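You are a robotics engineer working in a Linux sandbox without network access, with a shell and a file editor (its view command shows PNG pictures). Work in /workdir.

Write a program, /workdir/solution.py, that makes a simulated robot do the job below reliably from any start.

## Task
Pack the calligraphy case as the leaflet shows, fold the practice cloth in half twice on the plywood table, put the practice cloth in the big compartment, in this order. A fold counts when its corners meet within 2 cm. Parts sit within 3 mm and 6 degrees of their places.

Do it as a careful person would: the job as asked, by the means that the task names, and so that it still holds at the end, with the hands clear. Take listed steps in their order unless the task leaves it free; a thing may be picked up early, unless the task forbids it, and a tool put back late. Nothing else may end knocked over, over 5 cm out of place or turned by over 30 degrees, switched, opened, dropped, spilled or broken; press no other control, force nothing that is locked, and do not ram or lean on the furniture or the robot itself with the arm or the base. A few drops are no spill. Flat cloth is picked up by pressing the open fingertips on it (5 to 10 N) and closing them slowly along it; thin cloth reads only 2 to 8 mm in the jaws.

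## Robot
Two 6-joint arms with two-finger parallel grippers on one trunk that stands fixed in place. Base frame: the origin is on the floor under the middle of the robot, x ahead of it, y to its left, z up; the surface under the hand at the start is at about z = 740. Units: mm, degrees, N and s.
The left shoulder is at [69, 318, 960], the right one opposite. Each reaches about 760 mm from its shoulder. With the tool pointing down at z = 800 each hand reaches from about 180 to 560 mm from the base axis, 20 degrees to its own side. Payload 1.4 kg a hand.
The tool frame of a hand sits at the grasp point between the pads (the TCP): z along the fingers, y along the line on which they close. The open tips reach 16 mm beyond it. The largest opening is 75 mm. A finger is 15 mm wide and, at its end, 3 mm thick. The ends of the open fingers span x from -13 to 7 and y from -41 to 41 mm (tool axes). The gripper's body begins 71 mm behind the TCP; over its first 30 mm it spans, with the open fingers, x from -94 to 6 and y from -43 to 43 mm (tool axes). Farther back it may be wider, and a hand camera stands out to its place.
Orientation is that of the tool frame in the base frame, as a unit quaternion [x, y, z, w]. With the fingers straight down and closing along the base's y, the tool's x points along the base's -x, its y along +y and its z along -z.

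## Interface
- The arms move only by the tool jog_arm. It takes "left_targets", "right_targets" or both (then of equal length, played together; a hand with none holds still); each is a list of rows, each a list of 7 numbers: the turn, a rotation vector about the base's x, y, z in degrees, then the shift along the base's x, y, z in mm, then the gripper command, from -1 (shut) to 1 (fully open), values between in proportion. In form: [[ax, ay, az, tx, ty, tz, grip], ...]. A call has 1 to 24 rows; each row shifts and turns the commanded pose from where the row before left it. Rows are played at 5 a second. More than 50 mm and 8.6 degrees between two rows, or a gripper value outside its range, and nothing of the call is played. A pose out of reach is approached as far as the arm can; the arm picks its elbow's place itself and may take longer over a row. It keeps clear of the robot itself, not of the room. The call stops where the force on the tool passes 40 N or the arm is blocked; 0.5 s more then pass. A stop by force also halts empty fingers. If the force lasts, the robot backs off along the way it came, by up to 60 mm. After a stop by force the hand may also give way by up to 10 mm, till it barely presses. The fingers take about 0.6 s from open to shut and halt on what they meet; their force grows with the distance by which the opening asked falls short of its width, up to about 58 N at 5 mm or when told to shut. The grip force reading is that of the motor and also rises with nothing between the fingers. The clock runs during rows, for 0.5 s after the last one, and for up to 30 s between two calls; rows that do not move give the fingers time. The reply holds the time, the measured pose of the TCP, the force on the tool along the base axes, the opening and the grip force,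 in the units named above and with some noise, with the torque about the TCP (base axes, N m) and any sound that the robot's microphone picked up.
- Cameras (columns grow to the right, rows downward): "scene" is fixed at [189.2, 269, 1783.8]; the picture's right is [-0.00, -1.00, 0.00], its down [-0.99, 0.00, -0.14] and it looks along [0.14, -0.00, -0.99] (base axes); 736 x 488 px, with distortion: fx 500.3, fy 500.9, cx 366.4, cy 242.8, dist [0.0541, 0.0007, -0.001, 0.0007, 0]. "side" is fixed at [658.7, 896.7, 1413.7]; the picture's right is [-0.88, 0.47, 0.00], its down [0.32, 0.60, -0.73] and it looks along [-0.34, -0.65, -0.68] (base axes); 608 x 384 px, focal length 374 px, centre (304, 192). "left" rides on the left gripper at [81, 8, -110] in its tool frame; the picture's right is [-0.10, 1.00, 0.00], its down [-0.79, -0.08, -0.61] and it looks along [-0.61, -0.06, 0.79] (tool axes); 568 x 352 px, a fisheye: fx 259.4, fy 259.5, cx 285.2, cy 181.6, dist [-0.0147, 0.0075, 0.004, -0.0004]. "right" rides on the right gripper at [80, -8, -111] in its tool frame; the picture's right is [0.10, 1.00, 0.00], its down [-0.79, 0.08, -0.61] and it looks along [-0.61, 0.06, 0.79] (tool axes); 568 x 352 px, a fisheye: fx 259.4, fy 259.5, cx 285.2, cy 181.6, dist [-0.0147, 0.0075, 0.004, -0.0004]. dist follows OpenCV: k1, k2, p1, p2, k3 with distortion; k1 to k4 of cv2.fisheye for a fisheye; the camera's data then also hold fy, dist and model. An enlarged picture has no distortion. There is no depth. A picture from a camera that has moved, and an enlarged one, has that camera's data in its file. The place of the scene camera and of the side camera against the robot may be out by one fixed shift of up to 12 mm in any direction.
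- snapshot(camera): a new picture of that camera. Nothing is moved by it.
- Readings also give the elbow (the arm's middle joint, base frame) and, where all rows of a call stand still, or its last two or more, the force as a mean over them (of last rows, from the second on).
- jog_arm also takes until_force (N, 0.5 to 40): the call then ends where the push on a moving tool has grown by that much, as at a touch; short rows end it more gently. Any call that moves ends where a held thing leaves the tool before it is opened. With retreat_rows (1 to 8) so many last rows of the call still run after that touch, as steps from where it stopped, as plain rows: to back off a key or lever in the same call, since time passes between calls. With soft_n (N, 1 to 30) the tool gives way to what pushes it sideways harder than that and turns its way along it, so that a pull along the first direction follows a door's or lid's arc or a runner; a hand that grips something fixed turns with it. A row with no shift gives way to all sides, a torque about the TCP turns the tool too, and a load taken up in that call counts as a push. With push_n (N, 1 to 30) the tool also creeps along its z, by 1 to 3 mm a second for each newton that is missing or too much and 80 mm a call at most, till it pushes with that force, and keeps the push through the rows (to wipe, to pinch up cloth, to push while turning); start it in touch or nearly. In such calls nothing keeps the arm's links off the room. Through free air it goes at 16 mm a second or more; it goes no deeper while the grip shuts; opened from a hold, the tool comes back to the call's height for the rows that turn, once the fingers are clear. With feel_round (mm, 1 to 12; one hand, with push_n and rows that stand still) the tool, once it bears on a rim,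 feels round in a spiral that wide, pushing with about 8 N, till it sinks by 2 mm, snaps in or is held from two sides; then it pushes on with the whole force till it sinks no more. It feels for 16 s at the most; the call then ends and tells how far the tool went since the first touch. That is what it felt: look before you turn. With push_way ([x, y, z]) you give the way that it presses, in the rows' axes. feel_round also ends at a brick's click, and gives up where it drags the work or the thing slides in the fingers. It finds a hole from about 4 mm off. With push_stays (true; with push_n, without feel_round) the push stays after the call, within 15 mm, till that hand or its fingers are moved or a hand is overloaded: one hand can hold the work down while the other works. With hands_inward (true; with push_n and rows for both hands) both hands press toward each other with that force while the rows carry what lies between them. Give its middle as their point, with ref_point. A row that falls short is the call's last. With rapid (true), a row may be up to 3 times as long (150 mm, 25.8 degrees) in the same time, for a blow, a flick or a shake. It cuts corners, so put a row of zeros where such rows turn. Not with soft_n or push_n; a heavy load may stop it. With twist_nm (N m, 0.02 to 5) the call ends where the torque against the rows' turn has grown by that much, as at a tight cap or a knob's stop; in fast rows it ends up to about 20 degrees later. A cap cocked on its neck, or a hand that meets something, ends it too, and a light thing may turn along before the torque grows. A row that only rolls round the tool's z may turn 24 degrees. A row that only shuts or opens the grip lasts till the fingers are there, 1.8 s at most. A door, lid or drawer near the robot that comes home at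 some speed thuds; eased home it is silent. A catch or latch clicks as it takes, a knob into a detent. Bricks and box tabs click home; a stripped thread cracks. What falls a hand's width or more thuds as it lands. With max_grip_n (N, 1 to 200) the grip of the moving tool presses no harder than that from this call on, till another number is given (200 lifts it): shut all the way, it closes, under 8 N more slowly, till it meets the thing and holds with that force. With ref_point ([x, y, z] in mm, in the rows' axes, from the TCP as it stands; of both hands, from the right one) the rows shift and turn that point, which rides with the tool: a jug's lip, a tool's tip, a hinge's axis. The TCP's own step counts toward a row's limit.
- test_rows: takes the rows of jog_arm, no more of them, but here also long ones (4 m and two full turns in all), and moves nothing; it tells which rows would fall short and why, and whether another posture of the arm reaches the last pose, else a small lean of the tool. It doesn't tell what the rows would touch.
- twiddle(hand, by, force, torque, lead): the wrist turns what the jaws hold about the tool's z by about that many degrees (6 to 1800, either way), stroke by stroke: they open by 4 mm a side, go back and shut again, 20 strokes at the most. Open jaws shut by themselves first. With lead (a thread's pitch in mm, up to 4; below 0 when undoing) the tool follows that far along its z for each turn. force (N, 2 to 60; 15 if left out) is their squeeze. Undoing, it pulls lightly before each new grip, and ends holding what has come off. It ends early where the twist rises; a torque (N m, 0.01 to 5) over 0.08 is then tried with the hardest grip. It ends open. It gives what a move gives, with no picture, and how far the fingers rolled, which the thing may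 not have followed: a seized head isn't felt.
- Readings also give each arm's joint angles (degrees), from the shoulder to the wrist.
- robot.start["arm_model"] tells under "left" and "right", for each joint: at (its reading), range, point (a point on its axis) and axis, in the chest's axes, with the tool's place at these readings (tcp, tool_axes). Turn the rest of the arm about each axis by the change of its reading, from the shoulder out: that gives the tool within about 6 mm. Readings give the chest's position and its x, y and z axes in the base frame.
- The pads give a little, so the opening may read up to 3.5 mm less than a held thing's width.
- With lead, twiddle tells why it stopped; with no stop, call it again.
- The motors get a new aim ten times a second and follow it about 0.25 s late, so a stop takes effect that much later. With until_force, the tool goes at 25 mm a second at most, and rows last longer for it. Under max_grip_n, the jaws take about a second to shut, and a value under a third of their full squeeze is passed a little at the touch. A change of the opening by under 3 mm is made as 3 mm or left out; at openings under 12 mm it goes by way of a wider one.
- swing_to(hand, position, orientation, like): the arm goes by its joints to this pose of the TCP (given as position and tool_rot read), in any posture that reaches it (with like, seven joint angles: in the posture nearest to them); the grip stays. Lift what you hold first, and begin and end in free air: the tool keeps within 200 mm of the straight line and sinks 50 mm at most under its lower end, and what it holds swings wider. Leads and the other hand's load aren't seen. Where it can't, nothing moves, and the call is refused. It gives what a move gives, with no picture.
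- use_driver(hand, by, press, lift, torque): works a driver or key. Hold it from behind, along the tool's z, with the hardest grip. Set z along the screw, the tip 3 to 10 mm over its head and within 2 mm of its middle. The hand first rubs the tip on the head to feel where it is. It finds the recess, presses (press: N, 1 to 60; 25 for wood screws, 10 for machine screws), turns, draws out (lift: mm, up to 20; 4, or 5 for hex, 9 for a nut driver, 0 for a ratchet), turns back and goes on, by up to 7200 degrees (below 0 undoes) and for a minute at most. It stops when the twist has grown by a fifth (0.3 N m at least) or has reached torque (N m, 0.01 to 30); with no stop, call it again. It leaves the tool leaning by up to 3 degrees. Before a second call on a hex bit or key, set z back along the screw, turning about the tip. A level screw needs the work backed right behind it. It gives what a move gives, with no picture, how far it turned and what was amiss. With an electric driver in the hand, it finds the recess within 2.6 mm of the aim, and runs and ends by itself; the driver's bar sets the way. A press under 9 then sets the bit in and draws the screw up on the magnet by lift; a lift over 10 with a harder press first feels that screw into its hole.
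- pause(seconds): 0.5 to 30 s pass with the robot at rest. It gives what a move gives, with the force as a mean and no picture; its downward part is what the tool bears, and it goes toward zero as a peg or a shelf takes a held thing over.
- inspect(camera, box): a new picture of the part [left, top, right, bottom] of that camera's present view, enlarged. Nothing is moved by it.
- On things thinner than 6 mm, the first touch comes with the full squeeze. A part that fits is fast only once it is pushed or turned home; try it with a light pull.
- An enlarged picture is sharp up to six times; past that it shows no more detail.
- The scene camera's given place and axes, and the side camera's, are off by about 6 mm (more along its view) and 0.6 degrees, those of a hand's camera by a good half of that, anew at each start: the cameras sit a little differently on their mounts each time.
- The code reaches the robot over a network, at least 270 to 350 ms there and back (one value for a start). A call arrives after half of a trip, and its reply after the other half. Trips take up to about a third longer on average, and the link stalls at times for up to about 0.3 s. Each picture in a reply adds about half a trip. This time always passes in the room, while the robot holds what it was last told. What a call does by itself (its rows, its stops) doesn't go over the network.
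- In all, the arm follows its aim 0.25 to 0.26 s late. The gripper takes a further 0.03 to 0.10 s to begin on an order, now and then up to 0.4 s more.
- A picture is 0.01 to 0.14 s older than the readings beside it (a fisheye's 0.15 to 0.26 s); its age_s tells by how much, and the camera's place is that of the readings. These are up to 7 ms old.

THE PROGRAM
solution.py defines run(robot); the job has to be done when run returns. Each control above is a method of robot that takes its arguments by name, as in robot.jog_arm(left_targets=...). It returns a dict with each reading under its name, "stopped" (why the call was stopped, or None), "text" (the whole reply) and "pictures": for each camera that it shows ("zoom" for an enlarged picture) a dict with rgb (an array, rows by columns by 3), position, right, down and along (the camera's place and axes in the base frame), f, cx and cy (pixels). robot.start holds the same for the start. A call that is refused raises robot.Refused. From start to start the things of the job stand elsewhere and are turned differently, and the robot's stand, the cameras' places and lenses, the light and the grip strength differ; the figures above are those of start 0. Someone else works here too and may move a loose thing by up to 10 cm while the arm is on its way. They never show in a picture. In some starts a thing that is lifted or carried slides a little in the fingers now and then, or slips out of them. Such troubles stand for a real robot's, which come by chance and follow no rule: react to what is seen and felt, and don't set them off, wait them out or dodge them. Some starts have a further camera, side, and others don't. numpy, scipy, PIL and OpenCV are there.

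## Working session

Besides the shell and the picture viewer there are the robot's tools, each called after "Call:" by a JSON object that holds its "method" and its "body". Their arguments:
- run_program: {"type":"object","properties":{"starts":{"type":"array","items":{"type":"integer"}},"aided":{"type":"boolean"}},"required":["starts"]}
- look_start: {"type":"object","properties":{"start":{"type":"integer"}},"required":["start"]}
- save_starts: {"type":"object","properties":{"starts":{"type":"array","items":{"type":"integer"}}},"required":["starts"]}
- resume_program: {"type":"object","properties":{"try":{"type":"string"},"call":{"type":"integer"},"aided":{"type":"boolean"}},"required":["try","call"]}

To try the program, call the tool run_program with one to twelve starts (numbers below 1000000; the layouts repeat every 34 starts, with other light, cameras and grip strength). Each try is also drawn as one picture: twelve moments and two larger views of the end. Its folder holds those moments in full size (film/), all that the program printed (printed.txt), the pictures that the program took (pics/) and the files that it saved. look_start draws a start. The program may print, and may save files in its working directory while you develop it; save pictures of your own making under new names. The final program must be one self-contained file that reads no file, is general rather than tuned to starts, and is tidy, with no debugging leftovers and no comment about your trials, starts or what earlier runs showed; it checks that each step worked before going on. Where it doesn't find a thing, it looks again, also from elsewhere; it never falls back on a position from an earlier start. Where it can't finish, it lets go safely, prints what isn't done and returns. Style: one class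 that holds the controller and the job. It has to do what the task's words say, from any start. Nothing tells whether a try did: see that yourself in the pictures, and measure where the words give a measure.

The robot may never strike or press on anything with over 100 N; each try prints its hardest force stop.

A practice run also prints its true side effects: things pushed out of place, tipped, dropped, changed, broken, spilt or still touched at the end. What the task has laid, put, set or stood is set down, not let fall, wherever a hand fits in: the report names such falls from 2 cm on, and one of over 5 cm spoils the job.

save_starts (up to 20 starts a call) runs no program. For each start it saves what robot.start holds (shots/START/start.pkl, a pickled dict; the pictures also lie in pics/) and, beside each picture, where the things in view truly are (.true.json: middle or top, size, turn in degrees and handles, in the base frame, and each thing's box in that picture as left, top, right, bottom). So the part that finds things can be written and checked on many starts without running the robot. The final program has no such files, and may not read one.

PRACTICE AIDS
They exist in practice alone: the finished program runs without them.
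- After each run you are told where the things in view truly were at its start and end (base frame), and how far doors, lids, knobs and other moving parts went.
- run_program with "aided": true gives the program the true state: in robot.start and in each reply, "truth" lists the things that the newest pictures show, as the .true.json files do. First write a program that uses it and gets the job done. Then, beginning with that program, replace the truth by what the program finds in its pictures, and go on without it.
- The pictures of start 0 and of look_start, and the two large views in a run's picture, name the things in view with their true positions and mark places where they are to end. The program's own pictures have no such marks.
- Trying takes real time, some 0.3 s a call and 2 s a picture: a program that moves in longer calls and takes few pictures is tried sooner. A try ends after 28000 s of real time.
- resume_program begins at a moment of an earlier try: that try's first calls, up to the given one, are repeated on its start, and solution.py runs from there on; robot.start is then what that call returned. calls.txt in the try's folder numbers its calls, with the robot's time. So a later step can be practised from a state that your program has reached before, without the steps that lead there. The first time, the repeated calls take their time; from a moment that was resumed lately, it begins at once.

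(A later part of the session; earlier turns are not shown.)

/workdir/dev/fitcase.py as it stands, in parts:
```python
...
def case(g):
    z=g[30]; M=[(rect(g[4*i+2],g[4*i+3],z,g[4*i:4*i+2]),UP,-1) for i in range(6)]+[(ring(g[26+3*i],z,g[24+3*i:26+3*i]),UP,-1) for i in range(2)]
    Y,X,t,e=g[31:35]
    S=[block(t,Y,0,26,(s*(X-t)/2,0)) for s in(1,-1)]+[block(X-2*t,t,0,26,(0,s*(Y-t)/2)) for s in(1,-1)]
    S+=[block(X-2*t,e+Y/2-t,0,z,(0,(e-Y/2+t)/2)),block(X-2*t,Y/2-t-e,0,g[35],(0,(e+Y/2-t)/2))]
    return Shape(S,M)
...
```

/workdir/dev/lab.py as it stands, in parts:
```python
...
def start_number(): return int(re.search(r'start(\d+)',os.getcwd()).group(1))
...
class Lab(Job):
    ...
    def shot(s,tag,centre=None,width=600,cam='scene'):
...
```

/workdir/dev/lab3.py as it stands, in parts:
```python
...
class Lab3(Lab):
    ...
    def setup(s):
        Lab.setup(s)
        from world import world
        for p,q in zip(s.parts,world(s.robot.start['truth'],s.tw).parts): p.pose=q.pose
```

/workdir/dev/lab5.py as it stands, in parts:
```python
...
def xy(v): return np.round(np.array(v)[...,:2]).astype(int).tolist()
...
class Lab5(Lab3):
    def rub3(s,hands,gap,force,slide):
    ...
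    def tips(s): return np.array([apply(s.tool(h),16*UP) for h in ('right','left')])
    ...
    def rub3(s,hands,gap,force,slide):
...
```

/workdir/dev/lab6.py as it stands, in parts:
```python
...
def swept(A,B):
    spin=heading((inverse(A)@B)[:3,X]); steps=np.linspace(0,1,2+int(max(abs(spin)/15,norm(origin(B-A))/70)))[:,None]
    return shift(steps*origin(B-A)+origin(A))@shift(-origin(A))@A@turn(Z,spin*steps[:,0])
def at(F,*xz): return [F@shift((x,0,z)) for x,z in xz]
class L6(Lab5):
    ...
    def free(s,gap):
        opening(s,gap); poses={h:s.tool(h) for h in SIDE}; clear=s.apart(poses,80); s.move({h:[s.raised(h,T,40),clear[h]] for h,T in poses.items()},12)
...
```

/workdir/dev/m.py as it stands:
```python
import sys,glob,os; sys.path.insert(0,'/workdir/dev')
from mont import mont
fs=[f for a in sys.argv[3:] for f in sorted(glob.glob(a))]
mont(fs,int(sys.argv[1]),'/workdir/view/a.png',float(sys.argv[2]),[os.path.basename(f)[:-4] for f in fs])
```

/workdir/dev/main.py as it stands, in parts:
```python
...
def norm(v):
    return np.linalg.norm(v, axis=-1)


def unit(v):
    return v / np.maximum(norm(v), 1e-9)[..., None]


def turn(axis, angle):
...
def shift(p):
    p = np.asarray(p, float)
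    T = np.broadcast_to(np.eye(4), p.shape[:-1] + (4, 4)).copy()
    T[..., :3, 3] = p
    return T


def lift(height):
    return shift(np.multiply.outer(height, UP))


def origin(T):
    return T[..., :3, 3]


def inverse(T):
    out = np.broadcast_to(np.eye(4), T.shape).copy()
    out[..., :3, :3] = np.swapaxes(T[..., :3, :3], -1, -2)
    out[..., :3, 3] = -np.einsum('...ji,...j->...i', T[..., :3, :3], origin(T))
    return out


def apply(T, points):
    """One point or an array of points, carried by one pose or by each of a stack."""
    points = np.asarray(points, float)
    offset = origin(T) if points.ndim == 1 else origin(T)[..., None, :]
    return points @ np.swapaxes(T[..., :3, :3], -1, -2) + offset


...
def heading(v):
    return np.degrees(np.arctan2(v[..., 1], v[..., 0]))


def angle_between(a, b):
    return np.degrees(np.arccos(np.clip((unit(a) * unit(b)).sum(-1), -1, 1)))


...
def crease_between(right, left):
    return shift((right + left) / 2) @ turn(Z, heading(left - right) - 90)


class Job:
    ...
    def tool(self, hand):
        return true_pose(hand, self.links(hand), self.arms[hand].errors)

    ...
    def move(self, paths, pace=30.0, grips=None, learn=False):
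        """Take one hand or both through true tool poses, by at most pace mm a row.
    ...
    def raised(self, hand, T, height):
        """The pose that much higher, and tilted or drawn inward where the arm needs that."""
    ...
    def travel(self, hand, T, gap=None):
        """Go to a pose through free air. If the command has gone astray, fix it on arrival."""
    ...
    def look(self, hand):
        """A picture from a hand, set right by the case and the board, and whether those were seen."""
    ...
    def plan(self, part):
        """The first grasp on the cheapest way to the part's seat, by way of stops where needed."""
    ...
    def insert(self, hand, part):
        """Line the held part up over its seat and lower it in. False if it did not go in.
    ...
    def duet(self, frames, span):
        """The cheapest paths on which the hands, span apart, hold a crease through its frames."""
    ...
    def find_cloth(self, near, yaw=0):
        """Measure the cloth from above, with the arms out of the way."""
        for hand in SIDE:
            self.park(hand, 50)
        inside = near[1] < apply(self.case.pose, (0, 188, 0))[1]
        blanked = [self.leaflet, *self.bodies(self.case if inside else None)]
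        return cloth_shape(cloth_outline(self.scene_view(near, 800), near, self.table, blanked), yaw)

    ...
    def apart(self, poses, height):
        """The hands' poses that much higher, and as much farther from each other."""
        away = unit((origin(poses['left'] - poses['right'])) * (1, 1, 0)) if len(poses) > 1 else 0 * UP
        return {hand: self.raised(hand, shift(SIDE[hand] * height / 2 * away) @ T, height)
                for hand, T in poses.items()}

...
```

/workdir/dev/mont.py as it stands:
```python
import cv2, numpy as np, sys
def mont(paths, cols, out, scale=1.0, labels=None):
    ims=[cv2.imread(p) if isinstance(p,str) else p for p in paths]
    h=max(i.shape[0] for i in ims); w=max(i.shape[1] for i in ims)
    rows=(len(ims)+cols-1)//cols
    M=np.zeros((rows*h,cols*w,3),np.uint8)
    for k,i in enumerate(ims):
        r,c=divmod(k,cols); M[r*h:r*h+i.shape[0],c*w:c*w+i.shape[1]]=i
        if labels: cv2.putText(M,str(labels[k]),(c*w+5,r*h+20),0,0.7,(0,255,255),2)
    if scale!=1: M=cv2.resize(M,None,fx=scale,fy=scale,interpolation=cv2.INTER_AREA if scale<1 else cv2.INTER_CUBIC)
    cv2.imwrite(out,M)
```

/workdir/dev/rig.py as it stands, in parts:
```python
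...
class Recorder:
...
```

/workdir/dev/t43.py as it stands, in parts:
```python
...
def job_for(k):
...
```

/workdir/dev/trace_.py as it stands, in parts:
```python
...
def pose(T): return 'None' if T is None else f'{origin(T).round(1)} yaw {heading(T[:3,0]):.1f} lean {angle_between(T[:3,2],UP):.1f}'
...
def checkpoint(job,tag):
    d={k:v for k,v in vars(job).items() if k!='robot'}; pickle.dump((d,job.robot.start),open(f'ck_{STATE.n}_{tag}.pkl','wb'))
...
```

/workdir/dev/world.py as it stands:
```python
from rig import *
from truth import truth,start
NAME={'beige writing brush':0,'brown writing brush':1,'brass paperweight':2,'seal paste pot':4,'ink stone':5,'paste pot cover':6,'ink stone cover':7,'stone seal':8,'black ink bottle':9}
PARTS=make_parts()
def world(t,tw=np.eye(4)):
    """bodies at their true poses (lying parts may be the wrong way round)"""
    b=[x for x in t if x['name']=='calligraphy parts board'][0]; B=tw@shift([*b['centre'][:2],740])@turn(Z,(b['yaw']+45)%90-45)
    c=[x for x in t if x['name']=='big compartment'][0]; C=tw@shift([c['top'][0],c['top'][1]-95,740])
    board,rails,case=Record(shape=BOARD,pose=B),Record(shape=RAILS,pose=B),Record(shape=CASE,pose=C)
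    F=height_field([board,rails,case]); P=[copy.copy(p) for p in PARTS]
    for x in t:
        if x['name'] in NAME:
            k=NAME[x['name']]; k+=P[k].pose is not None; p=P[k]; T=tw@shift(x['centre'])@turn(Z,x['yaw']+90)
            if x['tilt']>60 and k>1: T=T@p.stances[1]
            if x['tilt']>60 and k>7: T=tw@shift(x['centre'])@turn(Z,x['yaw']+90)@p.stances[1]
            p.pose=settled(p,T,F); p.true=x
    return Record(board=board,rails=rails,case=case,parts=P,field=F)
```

View /workdir/view/a.png

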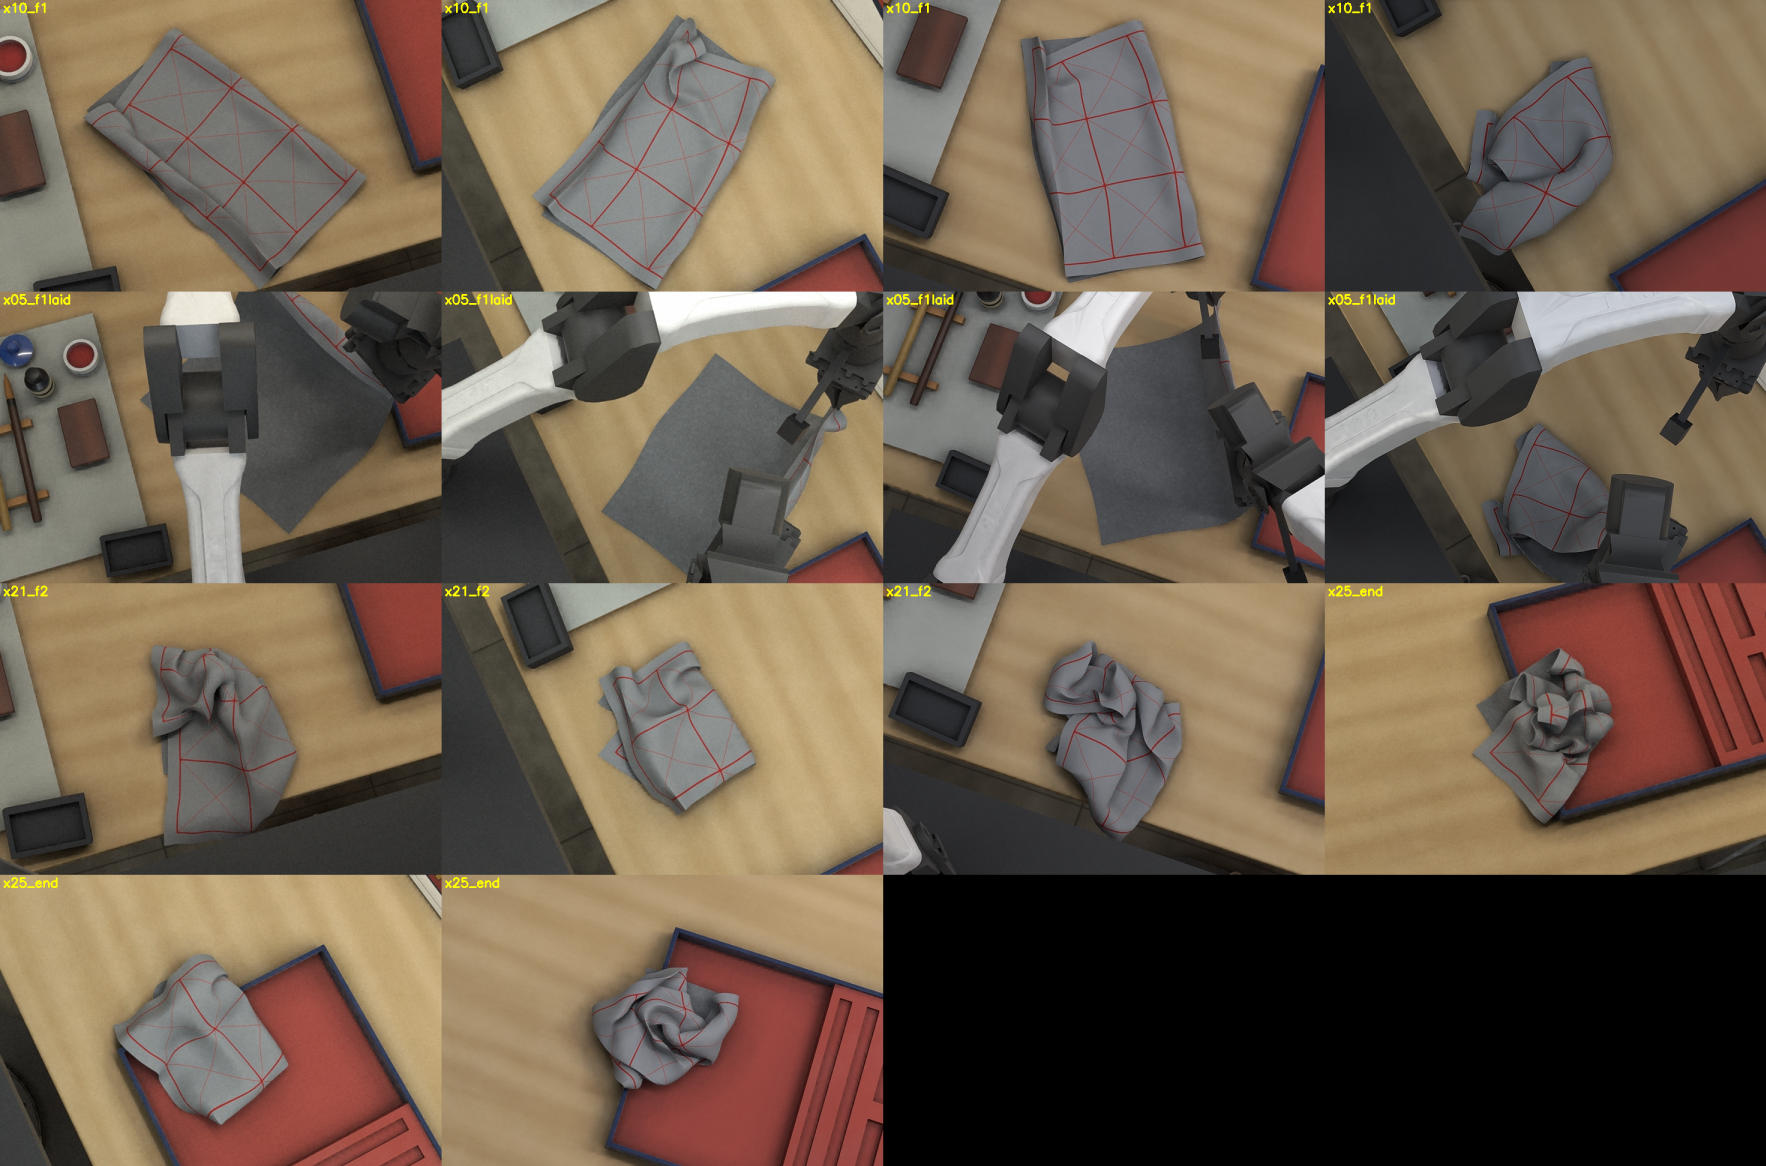

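```bash
cd /workdir; for d in $(grep -l "RESULT f2" runs/02[0-3]*/log.txt | sed -n 2,4p); do echo $d; grep -E "CLOTH (hang|down|free|shut|up) |RESULT" $d | cut -c13-230 | sed 's/, /,/g; s/\.0//g'; done; ls $(dirname $d) | grep -i hang; python dev/m.py 3 0.7 "$(dirname $d)/x*hang*" "$(dirname $d)/x*_f[12].png" "$(dirname $d)/x*f2half*"
```

```text
runs/022_start77/log.txt
CLOTH shut [[230,218,741],[222,-55,741],[498,-62,741],[490,209,741]] 0.81 768 gaps [5.4,2.9] tips [[360,197,745],[365,3,743]]
CLOTH up [[231,217,741],[226,-56,741],[489,-64,741],[483,209,741]] 0.78 781 gaps [3.2,2.9] tips [[361,194,767],[363,4,766]]
CLOTH hang [[459,175,786],[199,113,773],[209,107,774],[443,157,783]] 0.1 936 gaps [2.9,2.9] tips [[432,161,923],[253,109,921]]
CLOTH down [[483,113,741],[215,59,741],[211,43,741],[477,93,741]] 0.44 772 gaps [2.9,2.9] tips [[488,-19,760],[302,-63,751]]
CLOTH free [[483,113,741],[215,60,741],[211,44,741],[477,93,741]] 0.51 760 gaps [29.9,29.5] tips [[531,-8,833],[262,-78,830]]
RESULT f1 [array([ -9.,-19.]),array([ -6.,-15.])]
CLOTH shut [[464,106,741],[255,77,741],[238,53,741],[461,89,741]] 0.42 769 gaps [2.9,2.5] tips [[353,72,745],[374,-17,745]]
CLOTH up [[458,100,741],[266,84,741],[245,59,741],[455,83,741]] 0.38 793 gaps [2.9,2.2] tips [[354,68,772],[369,-15,772]]
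CLOTH hang [[425,60,770],[371,74,816],[384,73,777],[423,49,773]] 0.13 910 gaps [2.9,2.2] tips [[409,57,893],[409,-26,890]]
CLOTH down [[383,60,741],[292,57,741],[369,64,741],[373,41,742]] 0.21 778 gaps [2.9,2.2] tips [[264,55,754],[263,-26,754]]
CLOTH free [[389,63,741],[292,58,741],[370,65,741],[376,42,742]] 0.24 783 gaps [29.5,30.2] tips [[265,99,835],[261,-70,831]]
RESULT f2 spread 97 [[32,6],[-65,2],[13,8],[19,-15]]
runs/023_start126/log.txt
CLOTH shut [[325,318,741],[320,45,741],[621,33,741],[627,307,741]] 0.91 757 gaps [5.3,3.7] tips [[477,300,742],[466,54,742]]
CLOTH up [[327,318,741],[321,44,741],[622,36,741],[619,310,741]] 0.9 779 gaps [2.2,2.2] tips [[475,297,765],[470,54,762]]
CLOTH hang [[546,293,769],[285,215,777],[284,203,769],[550,262,769]] 0.13 938 gaps [2,2.2] tips [[531,272,920],[297,208,928]]
CLOTH down [[563,236,741],[297,170,741],[297,148,741],[562,214,741]] 0.48 765 gaps [2,2.2] tips [[577,93,753],[343,33,748]]
CLOTH free [[563,237,741],[297,170,741],[297,148,741],[562,215,741]] 0.52 773 gaps [30.1,30.3] tips [[615,105,817],[304,23,827]]
RESULT f1 [array([ -6.,-21.]),array([ -6.,-21.])]
CLOTH shut [[525,235,741],[335,186,741],[330,168,741],[530,213,741]] 0.41 773 gaps [2.9,10.5] tips [[434,189,745],[457,58,743]]
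CLOTH up [[517,237,741],[340,172,741],[331,154,741],[527,214,741]] 0.38 797 gaps [2.9,3.7] tips [[433,185,770],[462,61,763]]
CLOTH hang [[497,202,783],[465,192,784],[466,165,770],[492,168,774]] 0.11 915 gaps [2.9,3.7] tips [[476,184,889],[479,55,890]]
CLOTH down [[432,214,741],[412,192,741],[413,167,741],[447,173,741]] 0.24 783 gaps [2.9,3.9] tips [[334,181,755],[332,56,750]]
CLOTH free [[433,215,741],[412,192,741],[414,168,741],[448,175,741]] 0.27 775 gaps [29.9,29.9] tips [[332,223,836],[331,14,825]]
RESULT f2 spread 50 [[6,27],[-14,4],[-13,-20],[21,-12]]
runs/023_start2/log.txt
CLOTH shut [[264,317,741],[265,44,741],[567,39,741],[564,313,741]] 0.92 757 gaps [2.4,2.4] tips [[417,300,741],[414,58,743]]
CLOTH up [[265,316,741],[265,42,741],[565,41,741],[555,315,741]] 0.9 778 gaps [2.4,2.4] tips [[415,297,765],[414,56,762]]
CLOTH hang [[492,285,765],[228,216,766],[233,195,756],[496,268,772]] 0.11 933 gaps [2.4,2.4] tips [[472,272,921],[242,206,914]]
CLOTH down [[499,251,741],[236,175,743],[241,173,741],[511,221,741]] 0.5 765 gaps [2.4,2.4] tips [[520,99,746],[290,35,749]]
CLOTH free [[494,258,741],[234,172,743],[240,170,741],[507,229,741]] 0.53 763 gaps [30.4,30.4] tips [[563,105,832],[249,20,827]]
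RESULT f1 [array([  3.,-32.]),array([ 4.,-5.])]
CLOTH shut [[473,248,741],[267,179,743],[270,176,741],[495,219,741]] 0.41 768 gaps [8.8,3.2] tips [[370,199,746],[408,79,744]]
CLOTH up [[470,247,741],[270,181,743],[272,177,741],[492,218,741]] 0.4 784 gaps [8.8,3.2] tips [[369,197,769],[409,79,763]]
CLOTH hang [[437,184,764],[409,193,784],[416,186,779],[438,149,752]] 0.11 912 gaps [8.4,3.2] tips [[422,183,890],[424,59,891]]
CLOTH down [[390,207,741],[350,197,741],[367,185,741],[406,164,741]] 0.25 780 gaps [8.8,3.2] tips [[274,184,750],[287,64,758]]
CLOTH free [[390,203,741],[349,197,741],[366,181,741],[407,163,741]] 0.27 783 gaps [29.6,30] tips [[272,226,829],[284,16,832]]
RESULT f2 spread 67 [[12,17],[-29,11],[-12,-5],[29,-23]]
x05_f1hang.png
x11_f2hang.png
```

View /workdir/view/a.png

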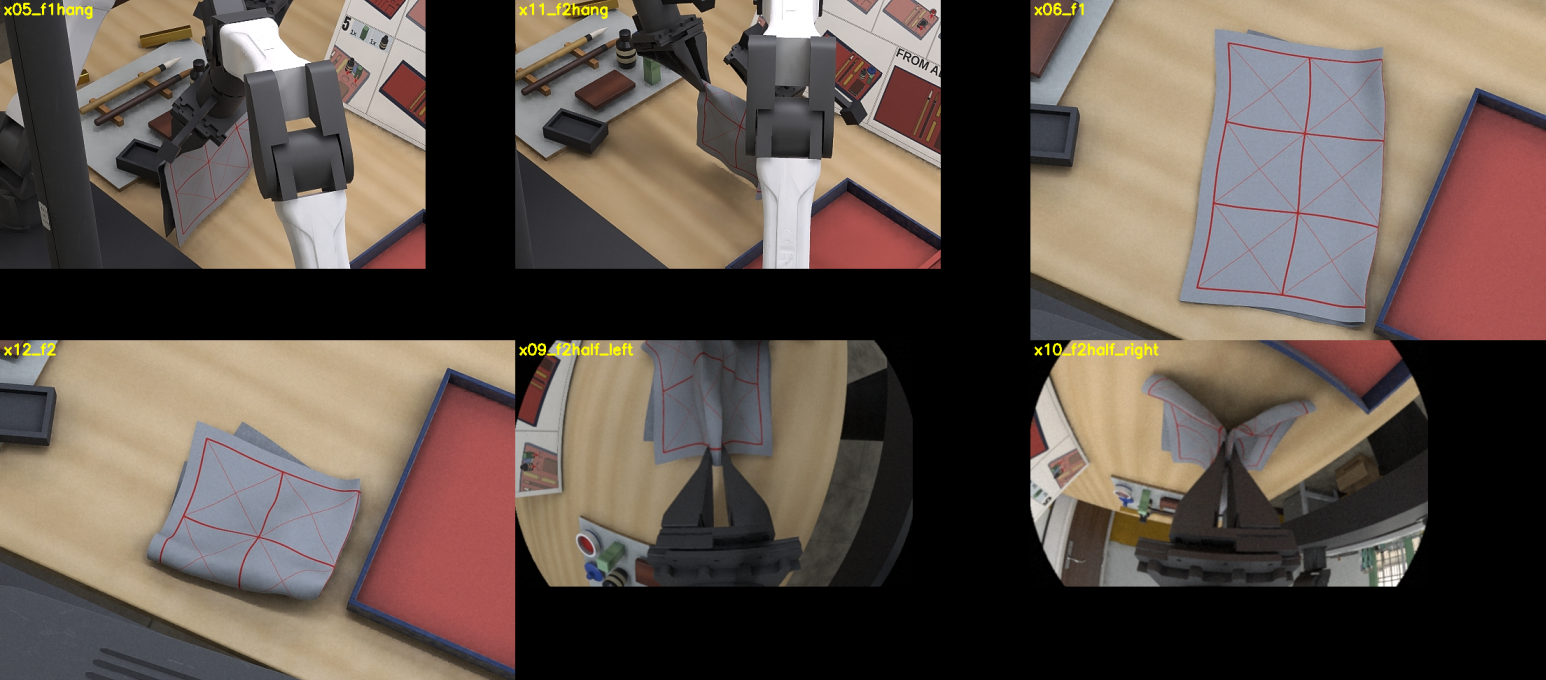

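```bash
cd /workdir; cat > dev/lab7.py <<'E'
from lab6 import *
def rel(F,C): Q=apply(inverse(F),C); return xy(Q)
class L7(L6):
    def lay(s,tag,F,E,d,span,h,gap,force,drag,z,steps=3,flap=None):
        """F crease frame, E last frame, d direction of laying along x"""
        far=h+drag; tail=[(-d*k*drag/steps,z) for k in range(steps,-1,-1)]
        fr=[lift(h/2)@F,*swept(lift(h+38)@F,E@shift((-d*(far+15),0,h+30))),*at(E,(-d*(far+5),h+12),(-d*(far-30),h-12),(-d*(drag+h/2-10),h/2-2),*tail)]
        P=s.grab(tag,F@shift((-gap/2,0,0)),span,gap,0,force,fr,0); n=len(tail)
        log('SHUT',tag,rel(F,s.shut),'tips',rel(F,s.shut_tips))
        s.move({k:P[k][:-n-3] for k in P},18); s.robot.pause(seconds=1); G=s.c(tag+' hang'); t=s.tips(); s.shot(tag+'hang',t.mean(0)-80*UP,500,'side')
        log('HANG',tag,(t[:,2].mean()-G[:,2]).round().tolist(),rel(shift(t.mean(0))@shift(-origin(E))@E,G))
        s.move({k:P[k][-n-3:-n] for k in P},10); C=s.c(tag+' half'); log('STEP',tag,rel(E,C))
        for k in P: s.shot(tag+'half_'+k,cam=k)
        for i in range(n):
            s.move({k:P[k][len(P[k])-n+i] for k in P},10); C=s.c(tag+' step'); log('STEP',tag,rel(E,C),'tips',rel(E,s.tips()))
        for k in P: s.shot(tag+'down_'+k,cam=k)
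        s.free(30); C=s.c(tag+' free'); log('FREE',tag,rel(E,C),'spread',round(norm(C[:,None]-C).max()))
    def grab(s,tag,A,span,gap,flap,force,frames,rise):
        F=A@shift((flap+gap/2,0,0)); plan=s.duet(np.array([F,lift(25)@F,*frames]),span)
        if not np.isfinite(plan.cost): raise RuntimeError('no plan '+tag)
        P={h:np.array(p) for h,p in plan.paths.items()}; poses={h:P[h][0] for h in P}
        log('PLAN',tag,round(plan.cost),{h:[(int(heading(-T[:3,0])),int(angle_between(T[:3,2],-UP))) for T in P[h][::3]] for h in SIDE})
        for attempt in range(3):
            for h,T in s.apart(poses,80).items(): s.travel(h,T,gap); s.look(h)
            s.move({h:[s.raised(h,T,35),lift(18)@T,lift(8)@T] for h,T in poses.items()},10,learn=True); s.move(poses,4)
            s.rub3(poses,0,force,0); s.shut=s.c(tag+' shut'); s.shut_tips=s.tips()
            for h in P: s.shot(tag+'shut_'+h,cam=h)
            s.move({h:[lift(2)@s.tool(h),P[h][1]] for h in P},8); U=s.c(tag+' up')
            log('GRAB',tag,(gap,force),[s.arms[h].gap for h in('right','left')])
            if min(a.gap for a in s.arms.values())>.5: break
            s.move({h:lift(2)@poses[h] for h in P},6); s.rub3(SIDE,gap,4,0); s.free(gap)
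        return {h:P[h][2:] for h in P}
    def fold1(j,gap,force,drag=60,th=-72):
        cx,cy=origin(j.case.pose)[:2]; c=j.find_cloth(origin(j.case.pose)+(16,359,0)); K=c.corners; j.c('flat')
        F=crease_between(K[:,0].mean(0),K[:,1].mean(0)); span=norm(K[0,1]-K[0,0])-32; s_,c_=abs(np.sin(np.radians(th))),np.cos(np.radians(th))
        j.H=shift((max(cx-170,215)+(274*s_+171*c_)/2,cy+188+22+(274*c_+171*s_)/2,741))@turn(Z,th); j.th=th
        j.lay('f1',F,j.H@shift((72,0,0)),1,span,172-gap/2,gap,force,drag,9); j.see('f1',origin(j.H),th); checkpoint(j,'half')
    def fold2(j,gap,force,inset,drag=70):
        cx,cy=origin(j.case.pose)[:2]; c=j.find_cloth(origin(j.H),j.th); K=c.corners; u=unit(K[1].mean(0)-K[0].mean(0))
        left,right=K[0].mean(0)+inset*u,K[1].mean(0)-20*u; span=norm(left-right); F=lift(2)@crease_between(right,left); j.span=span
        j.E2=shift((max(cx-165,245),cy+188+140,741)); log('SPAN',span)
        j.lay('f2',F,j.E2,-1,span,142-gap/2,gap,force,drag,13); j.see('f2',apply(j.E2,(55,0,0)),0); checkpoint(j,'quarter')
    def stow(j,gap,force,out,drag=50):
        c=j.find_cloth(apply(j.E2,(55,0,0)),0); K=c.corners; S=crease_between(K[0,0],K[0,1]); span=norm(K[0,0]-K[0,1])-42
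        F=lift(2)@S@shift((gap/2-out,0,0)); j.E3=j.case.pose@shift((-70,95,5)); h=c.size[0]-gap+out+8; log('SPAN',span,h)
        j.lay('c',F,j.E3,-1,span,h,gap,force,drag,13,2); j.see('end',apply(j.E3,(55,0,0)),0)
def guard(robot,work):
    j=L7(Recorder(robot)); STATE.job=j
    try: work(j)
    except Exception as e: log(traceback.format_exc()); print('FAILED',repr(e)[:100])
E
cat > solution.py <<'E'
import sys; sys.path.insert(0,'/workdir/dev')
from lab7 import *
def work(j):
    j.setup(); v=start_number()//34%4
    j.fold1(*[(50,8),(50,14),(56,10),(46,18)][v])
    j.fold2(*[(60,10,22),(60,18,22),(72,12,22),(50,18,22)][v])
    j.stow(*[(60,8,10),(50,8,10),(60,3,10),(70,12,10)][v])
def run(robot): guard(robot,work)
E
cat > dev/t60.py <<'E'
from t43 import *
from lab7 import swept,at
def frames(F,E,d,h,drag,z):
    far=h+drag
    return np.array([F,lift(25)@F,lift(h/2)@F,*swept(lift(h+38)@F,E@shift((-d*(far+15),0,h+30))),*at(E,(-d*(far+5),h+12),(-d*(far-30),h-12),(-d*(drag+h/2-10),h/2-2),(-d*drag,z),(0,z))])
seen=set()
for k in [3]+list(range(34)):
    j=job_for(k); cx,cy=origin(j.case.pose)[:2].round()
    if (cx,cy) in seen: continue
    seen.add((cx,cy)); K=j.C; F=crease_between((K[1]+K[2])/2,(K[0]+K[3])/2); out=[]
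    for th in (-80,-72,-60):
        s_,c_=abs(np.sin(np.radians(th))),np.cos(np.radians(th))
        H=shift((max(cx-170,215)+(274*s_+171*c_)/2,cy+188+22+(274*c_+171*s_)/2,741))@turn(Z,th)
        p=j.duet(frames(F,H@shift((72,0,0)),1,147,60,9),242); E2=shift((max(cx-165,245),cy+188+140,741))
        q=j.duet(frames(H@turn(Z,90),E2,-1,112,70,13),124); out.append(f'{p.cost:.0f}/{q.cost:.0f}')
    r=j.duet(frames(E2@shift((10,0,0)),j.case.pose@shift((-70,95,5)),-1,85,50,13),122)
    print(k,(int(cx),int(cy)),*out,'carry %.0f'%r.cost,flush=True)
E
cd dev; time python t60.py
```

```text
3 (398, -190) 45/92 31/97 23/103 carry 113
0 (398, -140) 70/92 51/98 37/inf carry 113
1 (398, -290) 30/92 18/97 12/103 carry 114
5 (448, -140) 87/93 68/108 49/inf carry 114
6 (348, -190) 44/97 32/97 20/103 carry 113
7 (348, -90) 128/99 101/100 68/inf carry 118
9 (348, -290) 31/97 21/97 11/103 carry 114
10 (448, -190) 51/92 40/98 27/inf carry 114
11 (348, -240) 36/97 24/97 14/103 carry 113
16 (498, -190) 93/94 75/inf 58/inf carry 118
21 (398, -240) 35/92 23/97 15/103 carry 114
22 (348, -140) 69/97 51/97 38/133 carry 113
29 (398, -90) 139/94 113/103 79/inf carry 121
32 (448, -240) 43/92 31/98 20/inf carry 114
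real	1m2.850s
user	0m57.379s
sys	0m5.184s
```

```bash
cd /workdir; sed -i 's/drag=60,th=-72/drag=60,th=-80/' dev/lab7.py; python -c "import solution"
```

```text
(no output)
```

Call:
{"method": "run_program", "body": {"starts": [3,37,71,105], "aided": true}}

```text
start 3: the program ran to its end; ended at 305 s after 162 calls; force stops 0; side effects: none; picture: runs/029_start3/film.png
truly, at the start (base frame, mm): beige writing brush middle [413.0, 528.0, 764.0], turned -90.0 degrees; brass paperweight middle [498.0, 610.0, 749.0], turned -85.0 degrees; brown writing brush middle [413.0, 488.0, 764.0], turned -90.0 degrees; brass paperweight middle [529.0, 567.0, 758.0], turned -81.0 degrees; ink stone middle [238.0, 375.0, 758.0], turned -5.0 degrees; black ink bottle middle [486.0, 443.0, 782.0], turned -90.0 degrees; stone seal middle [558.0, 520.0, 777.0], turned 13.0 degrees; seal paste pot middle [512.0, 383.0, 760.0], turned 121.0 degrees; ink stone cover middle [408.0, 405.0, 757.0], turned -90.0 degrees; paste pot cover middle [548.0, 467.0, 763.0], turned -90.0 degrees; practice cloth middle [414.0, 170.0, 741.0], its own corners [[240.0, 314.0, 741.0], [237.0, 40.0, 741.0], [580.0, 32.0, 741.0], [583.0, 305.0, 741.0]], 100% lying open; plywood table top [598.0, 155.0, 740.0], turned 90.0 degrees; big compartment top [398.0, -95.0, 744.0], turned -90.0 degrees; calligraphy case middle [398.0, -190.0, 753.0], turned -90.0 degrees; calligraphy parts board middle [413.0, 475.0, 750.0], turned -90.0 degrees
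truly, at the end (base frame, mm): beige writing brush middle [413.0, 528.0, 764.0], turned -90.0 degrees; brass paperweight middle [498.0, 610.0, 749.0], turned -85.0 degrees; brown writing brush middle [413.0, 488.0, 764.0], turned -90.0 degrees; brass paperweight middle [529.0, 567.0, 758.0], turned -81.0 degrees; ink stone middle [238.0, 375.0, 758.0], turned -5.0 degrees; black ink bottle middle [486.0, 443.0, 782.0], turned -90.0 degrees; stone seal middle [558.0, 520.0, 777.0], turned 13.0 degrees; seal paste pot middle [512.0, 383.0, 760.0], turned 121.0 degrees; ink stone cover middle [408.0, 405.0, 757.0], turned -90.0 degrees; paste pot cover middle [548.0, 467.0, 763.0], turned -90.0 degrees; practice cloth middle [375.0, -129.0, 760.0], its own corners [[424.0, -8.0, 746.0], [378.0, -35.0, 745.0], [408.0, -134.0, 745.0], [453.0, -215.0, 779.0]], 31% lying open; plywood table top [598.0, 155.0, 740.0], turned 90.0 degrees; big compartment top [398.0, -95.0, 744.0], turned -90.0 degrees; letter rail middle [371.0, -602.0, 759.0], turned -90.0 degrees; blue letter tile middle [438.0, -539.0, 780.0], turned -90.0 degrees; orange letter tile middle [438.0, -581.0, 780.0], turned -90.0 degrees

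start 37: the program ran to its end; ended at 212 s after 124 calls; force stops 0; side effects: none; picture: runs/029_start37/film.png
truly, at the start (base frame, mm): beige writing brush middle [413.0, 528.0, 764.0], turned -90.0 degrees; brass paperweight middle [498.0, 610.0, 749.0], turned -85.0 degrees; brown writing brush middle [413.0, 488.0, 764.0], turned -90.0 degrees; brass paperweight middle [529.0, 567.0, 758.0], turned -81.0 degrees; ink stone middle [238.0, 375.0, 758.0], turned -5.0 degrees; black ink bottle middle [486.0, 443.0, 782.0], turned -90.0 degrees; stone seal middle [558.0, 520.0, 777.0], turned 13.0 degrees; seal paste pot middle [512.0, 383.0, 760.0], turned 121.0 degrees; ink stone cover middle [408.0, 405.0, 757.0], turned -90.0 degrees; paste pot cover middle [548.0, 467.0, 763.0], turned -90.0 degrees; practice cloth middle [414.0, 170.0, 741.0], its own corners [[240.0, 314.0, 741.0], [237.0, 40.0, 741.0], [580.0, 32.0, 741.0], [583.0, 305.0, 741.0]], 100% lying open; plywood table top [598.0, 155.0, 740.0], turned 90.0 degrees; big compartment top [398.0, -95.0, 744.0], turned -90.0 degrees; calligraphy parts board middle [413.0, 475.0, 750.0], turned -90.0 degrees; calligraphy case middle [398.0, -190.0, 753.0], turned -90.0 degrees
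truly, at the end (base frame, mm): beige writing brush middle [413.0, 528.0, 764.0], turned -90.0 degrees; brass paperweight middle [498.0, 610.0, 749.0], turned -85.0 degrees; brown writing brush middle [413.0, 488.0, 764.0], turned -90.0 degrees; brass paperweight middle [529.0, 567.0, 758.0], turned -81.0 degrees; ink stone middle [238.0, 375.0, 758.0], turned -5.0 degrees; black ink bottle middle [486.0, 443.0, 782.0], turned -90.0 degrees; stone seal middle [558.0, 520.0, 777.0], turned 13.0 degrees; seal paste pot middle [512.0, 383.0, 760.0], turned 121.0 degrees; ink stone cover middle [408.0, 405.0, 757.0], turned -90.0 degrees; paste pot cover middle [548.0, 467.0, 763.0], turned -90.0 degrees; practice cloth middle [295.0, 121.0, 746.0], its own corners [[339.0, 233.0, 741.0], [331.0, 222.0, 741.0], [373.0, 140.0, 741.0], [395.0, 147.0, 746.0]], 33% lying open; plywood table top [598.0, 155.0, 740.0], turned 90.0 degrees; big compartment top [398.0, -95.0, 744.0], turned -90.0 degrees; letter rail middle [371.0, -602.0, 759.0], turned -90.0 degrees; blue letter tile middle [438.0, -539.0, 780.0], turned -90.0 degrees; orange letter tile middle [438.0, -581.0, 780.0], turned -90.0 degrees
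FAILED RuntimeError('no plan c')

start 71: the program ran to its end; ended at 233 s after 124 calls; force stops 0; side effects: none; picture: runs/029_start71/film.png
truly, at the start (base frame, mm): beige writing brush middle [413.0, 528.0, 764.0], turned -90.0 degrees; brass paperweight middle [498.0, 610.0, 749.0], turned -85.0 degrees; brown writing brush middle [413.0, 488.0, 764.0], turned -90.0 degrees; brass paperweight middle [529.0, 567.0, 758.0], turned -81.0 degrees; ink stone middle [238.0, 375.0, 758.0], turned -5.0 degrees; black ink bottle middle [486.0, 443.0, 782.0], turned -90.0 degrees; stone seal middle [558.0, 520.0, 777.0], turned 13.0 degrees; seal paste pot middle [512.0, 383.0, 760.0], turned 121.0 degrees; ink stone cover middle [408.0, 405.0, 757.0], turned -90.0 degrees; paste pot cover middle [548.0, 467.0, 763.0], turned -90.0 degrees; practice cloth middle [414.0, 169.0, 741.0], its own corners [[240.0, 314.0, 741.0], [237.0, 40.0, 741.0], [580.0, 32.0, 741.0], [583.0, 305.0, 741.0]], 100% lying open; plywood table top [598.0, 155.0, 740.0], turned 90.0 degrees; big compartment top [398.0, -95.0, 744.0], turned -90.0 degrees; calligraphy parts board middle [413.0, 475.0, 750.0], turned -90.0 degrees; calligraphy case middle [398.0, -190.0, 753.0], turned -90.0 degrees
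truly, at the end (base frame, mm): beige writing brush middle [413.0, 528.0, 764.0], turned -90.0 degrees; brass paperweight middle [498.0, 610.0, 749.0], turned -85.0 degrees; brown writing brush middle [413.0, 488.0, 764.0], turned -90.0 degrees; brass paperweight middle [529.0, 567.0, 758.0], turned -82.0 degrees; ink stone middle [238.0, 375.0, 758.0], turned -4.0 degrees; black ink bottle middle [486.0, 443.0, 782.0], turned -90.0 degrees; stone seal middle [558.0, 520.0, 777.0], turned 12.0 degrees; seal paste pot middle [512.0, 383.0, 760.0], turned 121.0 degrees; ink stone cover middle [408.0, 405.0, 757.0], turned -90.0 degrees; paste pot cover middle [548.0, 467.0, 763.0], turned -90.0 degrees; practice cloth middle [287.0, 140.0, 747.0], its own corners [[361.0, 228.0, 741.0], [338.0, 220.0, 741.0], [351.0, 214.0, 742.0], [358.0, 209.0, 741.0]], 25% lying open; plywood table top [598.0, 155.0, 740.0], turned 90.0 degrees; big compartment top [398.0, -95.0, 744.0], turned -90.0 degrees; letter rail middle [371.0, -602.0, 759.0], turned -90.0 degrees; blue letter tile middle [438.0, -539.0, 780.0], turned -90.0 degrees; orange letter tile middle [438.0, -581.0, 780.0], turned -90.0 degrees
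FAILED RuntimeError('no plan c')

start 105: the program ran to its end; ended at 304 s after 163 calls; force stops 0; side effects: none; picture: runs/029_start105/film.png
truly, at the start (base frame, mm): beige writing brush middle [413.0, 528.0, 764.0], turned -90.0 degrees; brass paperweight middle [498.0, 610.0, 749.0], turned -85.0 degrees; brown writing brush middle [413.0, 488.0, 764.0], turned -90.0 degrees; brass paperweight middle [529.0, 567.0, 758.0], turned -81.0 degrees; ink stone middle [238.0, 375.0, 758.0], turned -5.0 degrees; black ink bottle middle [486.0, 443.0, 782.0], turned -90.0 degrees; stone seal middle [558.0, 520.0, 777.0], turned 13.0 degrees; seal paste pot middle [512.0, 383.0, 760.0], turned 121.0 degrees; ink stone cover middle [408.0, 405.0, 757.0], turned -90.0 degrees; paste pot cover middle [548.0, 467.0, 763.0], turned -90.0 degrees; practice cloth middle [414.0, 169.0, 741.0], its own corners [[240.0, 314.0, 741.0], [237.0, 40.0, 741.0], [580.0, 32.0, 741.0], [583.0, 305.0, 741.0]], 100% lying open; plywood table top [598.0, 155.0, 740.0], turned 90.0 degrees; big compartment top [398.0, -95.0, 744.0], turned -90.0 degrees; calligraphy parts board middle [413.0, 475.0, 750.0], turned -90.0 degrees; calligraphy case middle [398.0, -190.0, 753.0], turned -90.0 degrees
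truly, at the end (base frame, mm): beige writing brush middle [413.0, 528.0, 764.0], turned -90.0 degrees; brass paperweight middle [498.0, 610.0, 749.0], turned -85.0 degrees; brown writing brush middle [413.0, 488.0, 764.0], turned -90.0 degrees; brass paperweight middle [529.0, 567.0, 758.0], turned -82.0 degrees; ink stone middle [238.0, 375.0, 758.0], turned -5.0 degrees; black ink bottle middle [486.0, 443.0, 782.0], turned -90.0 degrees; stone seal middle [558.0, 520.0, 777.0], turned 12.0 degrees; seal paste pot middle [512.0, 383.0, 760.0], turned 121.0 degrees; ink stone cover middle [408.0, 405.0, 757.0], turned -90.0 degrees; paste pot cover middle [548.0, 467.0, 763.0], turned -90.0 degrees; practice cloth middle [341.0, -90.0, 752.0], its own corners [[403.0, -8.0, 768.0], [411.0, -22.0, 745.0], [407.0, -22.0, 747.0], [410.0, -14.0, 749.0]], 24% lying open; plywood table top [598.0, 155.0, 740.0], turned 90.0 degrees; big compartment top [398.0, -95.0, 744.0], turned -90.0 degrees; letter rail middle [371.0, -602.0, 759.0], turned -90.0 degrees; blue letter tile middle [438.0, -539.0, 780.0], turned -90.0 degrees; orange letter tile middle [438.0, -581.0, 780.0], turned -90.0 degrees
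```

```bash
cd /workdir; cat > dev/s7.py <<'E'
import sys,re,ast,numpy as np
for f in sys.argv[2:]:
    print('==',f); last=None; steps=[]
    for l in open(f'runs/{sys.argv[1]}_start{f}/log.txt'):
        w=l[12:].split(None,2)
        if not w or w[0] not in('GRAB','SHUT','HANG','STEP','FREE'): continue
        L=[np.array(ast.literal_eval(x)) for x in re.findall(r'\[\[.*?\]\]',w[2])]
        c=lambda a:str(np.round(a).astype(int).tolist()).replace(' ','')
        d=lambda Q: c([Q[0]-Q[3],Q[1]-Q[2]]) if w[1]=='f1' else c(Q[[0,1,2]]-Q[3])
        if w[0]=='GRAB': print(w[1],w[2].strip(),end=' ')
        if w[0]=='SHUT': print('a,b',c(np.abs(L[0][:,0]-L[1][[1,0,0,1] if w[1]=='f1' else [1,1,1,1],0])),end=' ')
        if w[0]=='HANG': print('hang',w[2].split(']')[0].replace('.0','').replace(' ','')+']',d(L[0]))
        if w[0]=='STEP': print('  ',d(L[0]),L[0][3,0],end='')
        if w[0]=='FREE': print('\n   free',d(L[0]),w[2].split()[-1])
E
python dev/s7.py 029 3 37 71 105; python dev/m.py 4 0.6 'runs/029_start*/x*_f1.png' 'runs/029_start*/x*_f2.png' 'runs/029_start*/x*_end.png' 'runs/029_start105/x*f2half_left*' 'runs/029_start105/x*cshut_left*'
```

```text
== 3
f1 (50, 8) [2.3, 2.3] a,b [151,148,153,150] hang [151,149,160,148] [[-5,1],[-26,1]]
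   [[-12,3],[-18,6]] -191   [[-18,5],[-18,5]] -178   [[-18,5],[-18,4]] -161   [[-19,4],[-18,4]] -143   [[-21,5],[-18,4]] -121
   free [[-22,4],[-18,4]] 277
f2 (60, 10) [2.9, 2.2] a,b [102,112,124,113] hang [108,123,145,145] [[6,145],[-8,124],[-76,15]]
   [[-10,159],[-30,129],[-76,16]] 201   [[-30,160],[-34,132],[-79,17]] 201   [[-45,165],[-49,139],[-92,26]] 196   [[-48,177],[-51,151],[-86,37]] 173   [[-50,178],[-54,153],[-86,39]] 152
   free [[-48,178],[-54,153],[-86,39]] 186
c (60, 8) [3.2, 3.2] a,b [69,88,42,115] hang [72,90,156,127] [[1,202],[-32,172],[-74,34]]
   [[-58,217],[-102,190],[-59,74]] 207   [[-26,205],[-64,176],[-36,75]] 163   [[-29,202],[-65,174],[-38,74]] 141   [[-29,201],[-66,173],[-39,74]] 118
   free [[-29,207],[-75,180],[-45,81]] 212
== 37
f1 (50, 14) [2.2, 2.2] a,b [149,148,153,150] hang [149,149,161,149] [[-5,2],[-27,3]]
   [[-12,2],[-17,6]] -193   [[-13,4],[-17,6]] -190   [[-12,5],[-17,4]] -184   [[-13,5],[-18,6]] -156   [[-13,5],[-20,5]] -141
   free [[-13,5],[-20,5]] 279
f2 (60, 18) [3.0, 11.2] a,b [113,108,119,110] hang [107,124,141,141] [[32,79],[8,67],[-36,-2]]
   [[26,78],[-7,68],[-37,-2]] 176   [[-5,83],[-20,70],[-38,-2]] 175   [[-27,87],[-37,76],[-40,-1]] 176   [[-55,85],[-64,74],[-41,-4]] 179   [[-55,86],[-63,75],[-21,-8]] 156
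   free [[-56,86],[-64,75],[-22,-7]] 103
== 71
f1 (56, 10) [2.3, 2.3] a,b [148,149,153,152] hang [153,149,161,151] [[-12,1],[-13,1]]
   [[-9,2],[-14,5]] -206   [[-20,2],[-6,0]] -181   [[-23,2],[-5,0]] -164   [[-23,1],[-6,0]] -146   [[-24,1],[-5,0]] -125
   free [[-24,1],[-4,0]] 274
f2 (72, 12) [2.9, 3.5] a,b [102,97,97,105] hang [101,102,106,103] [[13,19],[-30,16],[-26,12]]
   [[10,17],[-22,10],[-8,5]] 175   [[3,20],[-21,11],[-7,5]] 172   [[3,19],[-19,10],[-7,4]] 153   [[3,19],[-19,11],[-7,4]] 129   [[3,20],[-19,11],[-6,5]] 104
   free [[3,19],[-20,11],[-7,5]] 24
== 105
f1 (46, 18) [2.4, 2.1] a,b [150,153,151,149] hang [151,151,161,150] [[-17,5],[-11,4]]
   [[-12,3],[-13,3]] -193   [[-14,5],[-12,5]] -186   [[-21,3],[-4,2]] -163   [[-22,3],[-4,-1]] -144   [[-22,3],[-3,1]] -124
   free [[-22,3],[-3,0]] 274
f2 (50, 18) [2.1, 2.4] a,b [121,106,112,122] hang [125,117,131,127] [[11,10],[-17,4],[-12,-2]]
   [[4,11],[-36,0],[-2,-9]] 205   [[2,12],[-28,2],[0,-6]] 180   [[1,13],[-28,3],[0,-5]] 159   [[1,13],[-29,3],[0,-5]] 136   [[1,13],[-29,2],[-1,-5]] 113
   free [[1,12],[-29,1],[-1,-6]] 32
c (70, 12) [5.6, 6.6] a,b [68,56,81,84] hang [53,97,87,81] [[-9,22],[-14,-7],[-13,-8]]
   [[4,14],[0,-10],[-3,-10]] 137   [[-16,12],[1,-8],[-3,-7]] 133   [[-15,6],[1,-7],[-2,-7]] 108   [[-15,7],[2,-7],[-2,-7]] 81
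   free [[-7,6],[1,-8],[-3,-8]] 28
```

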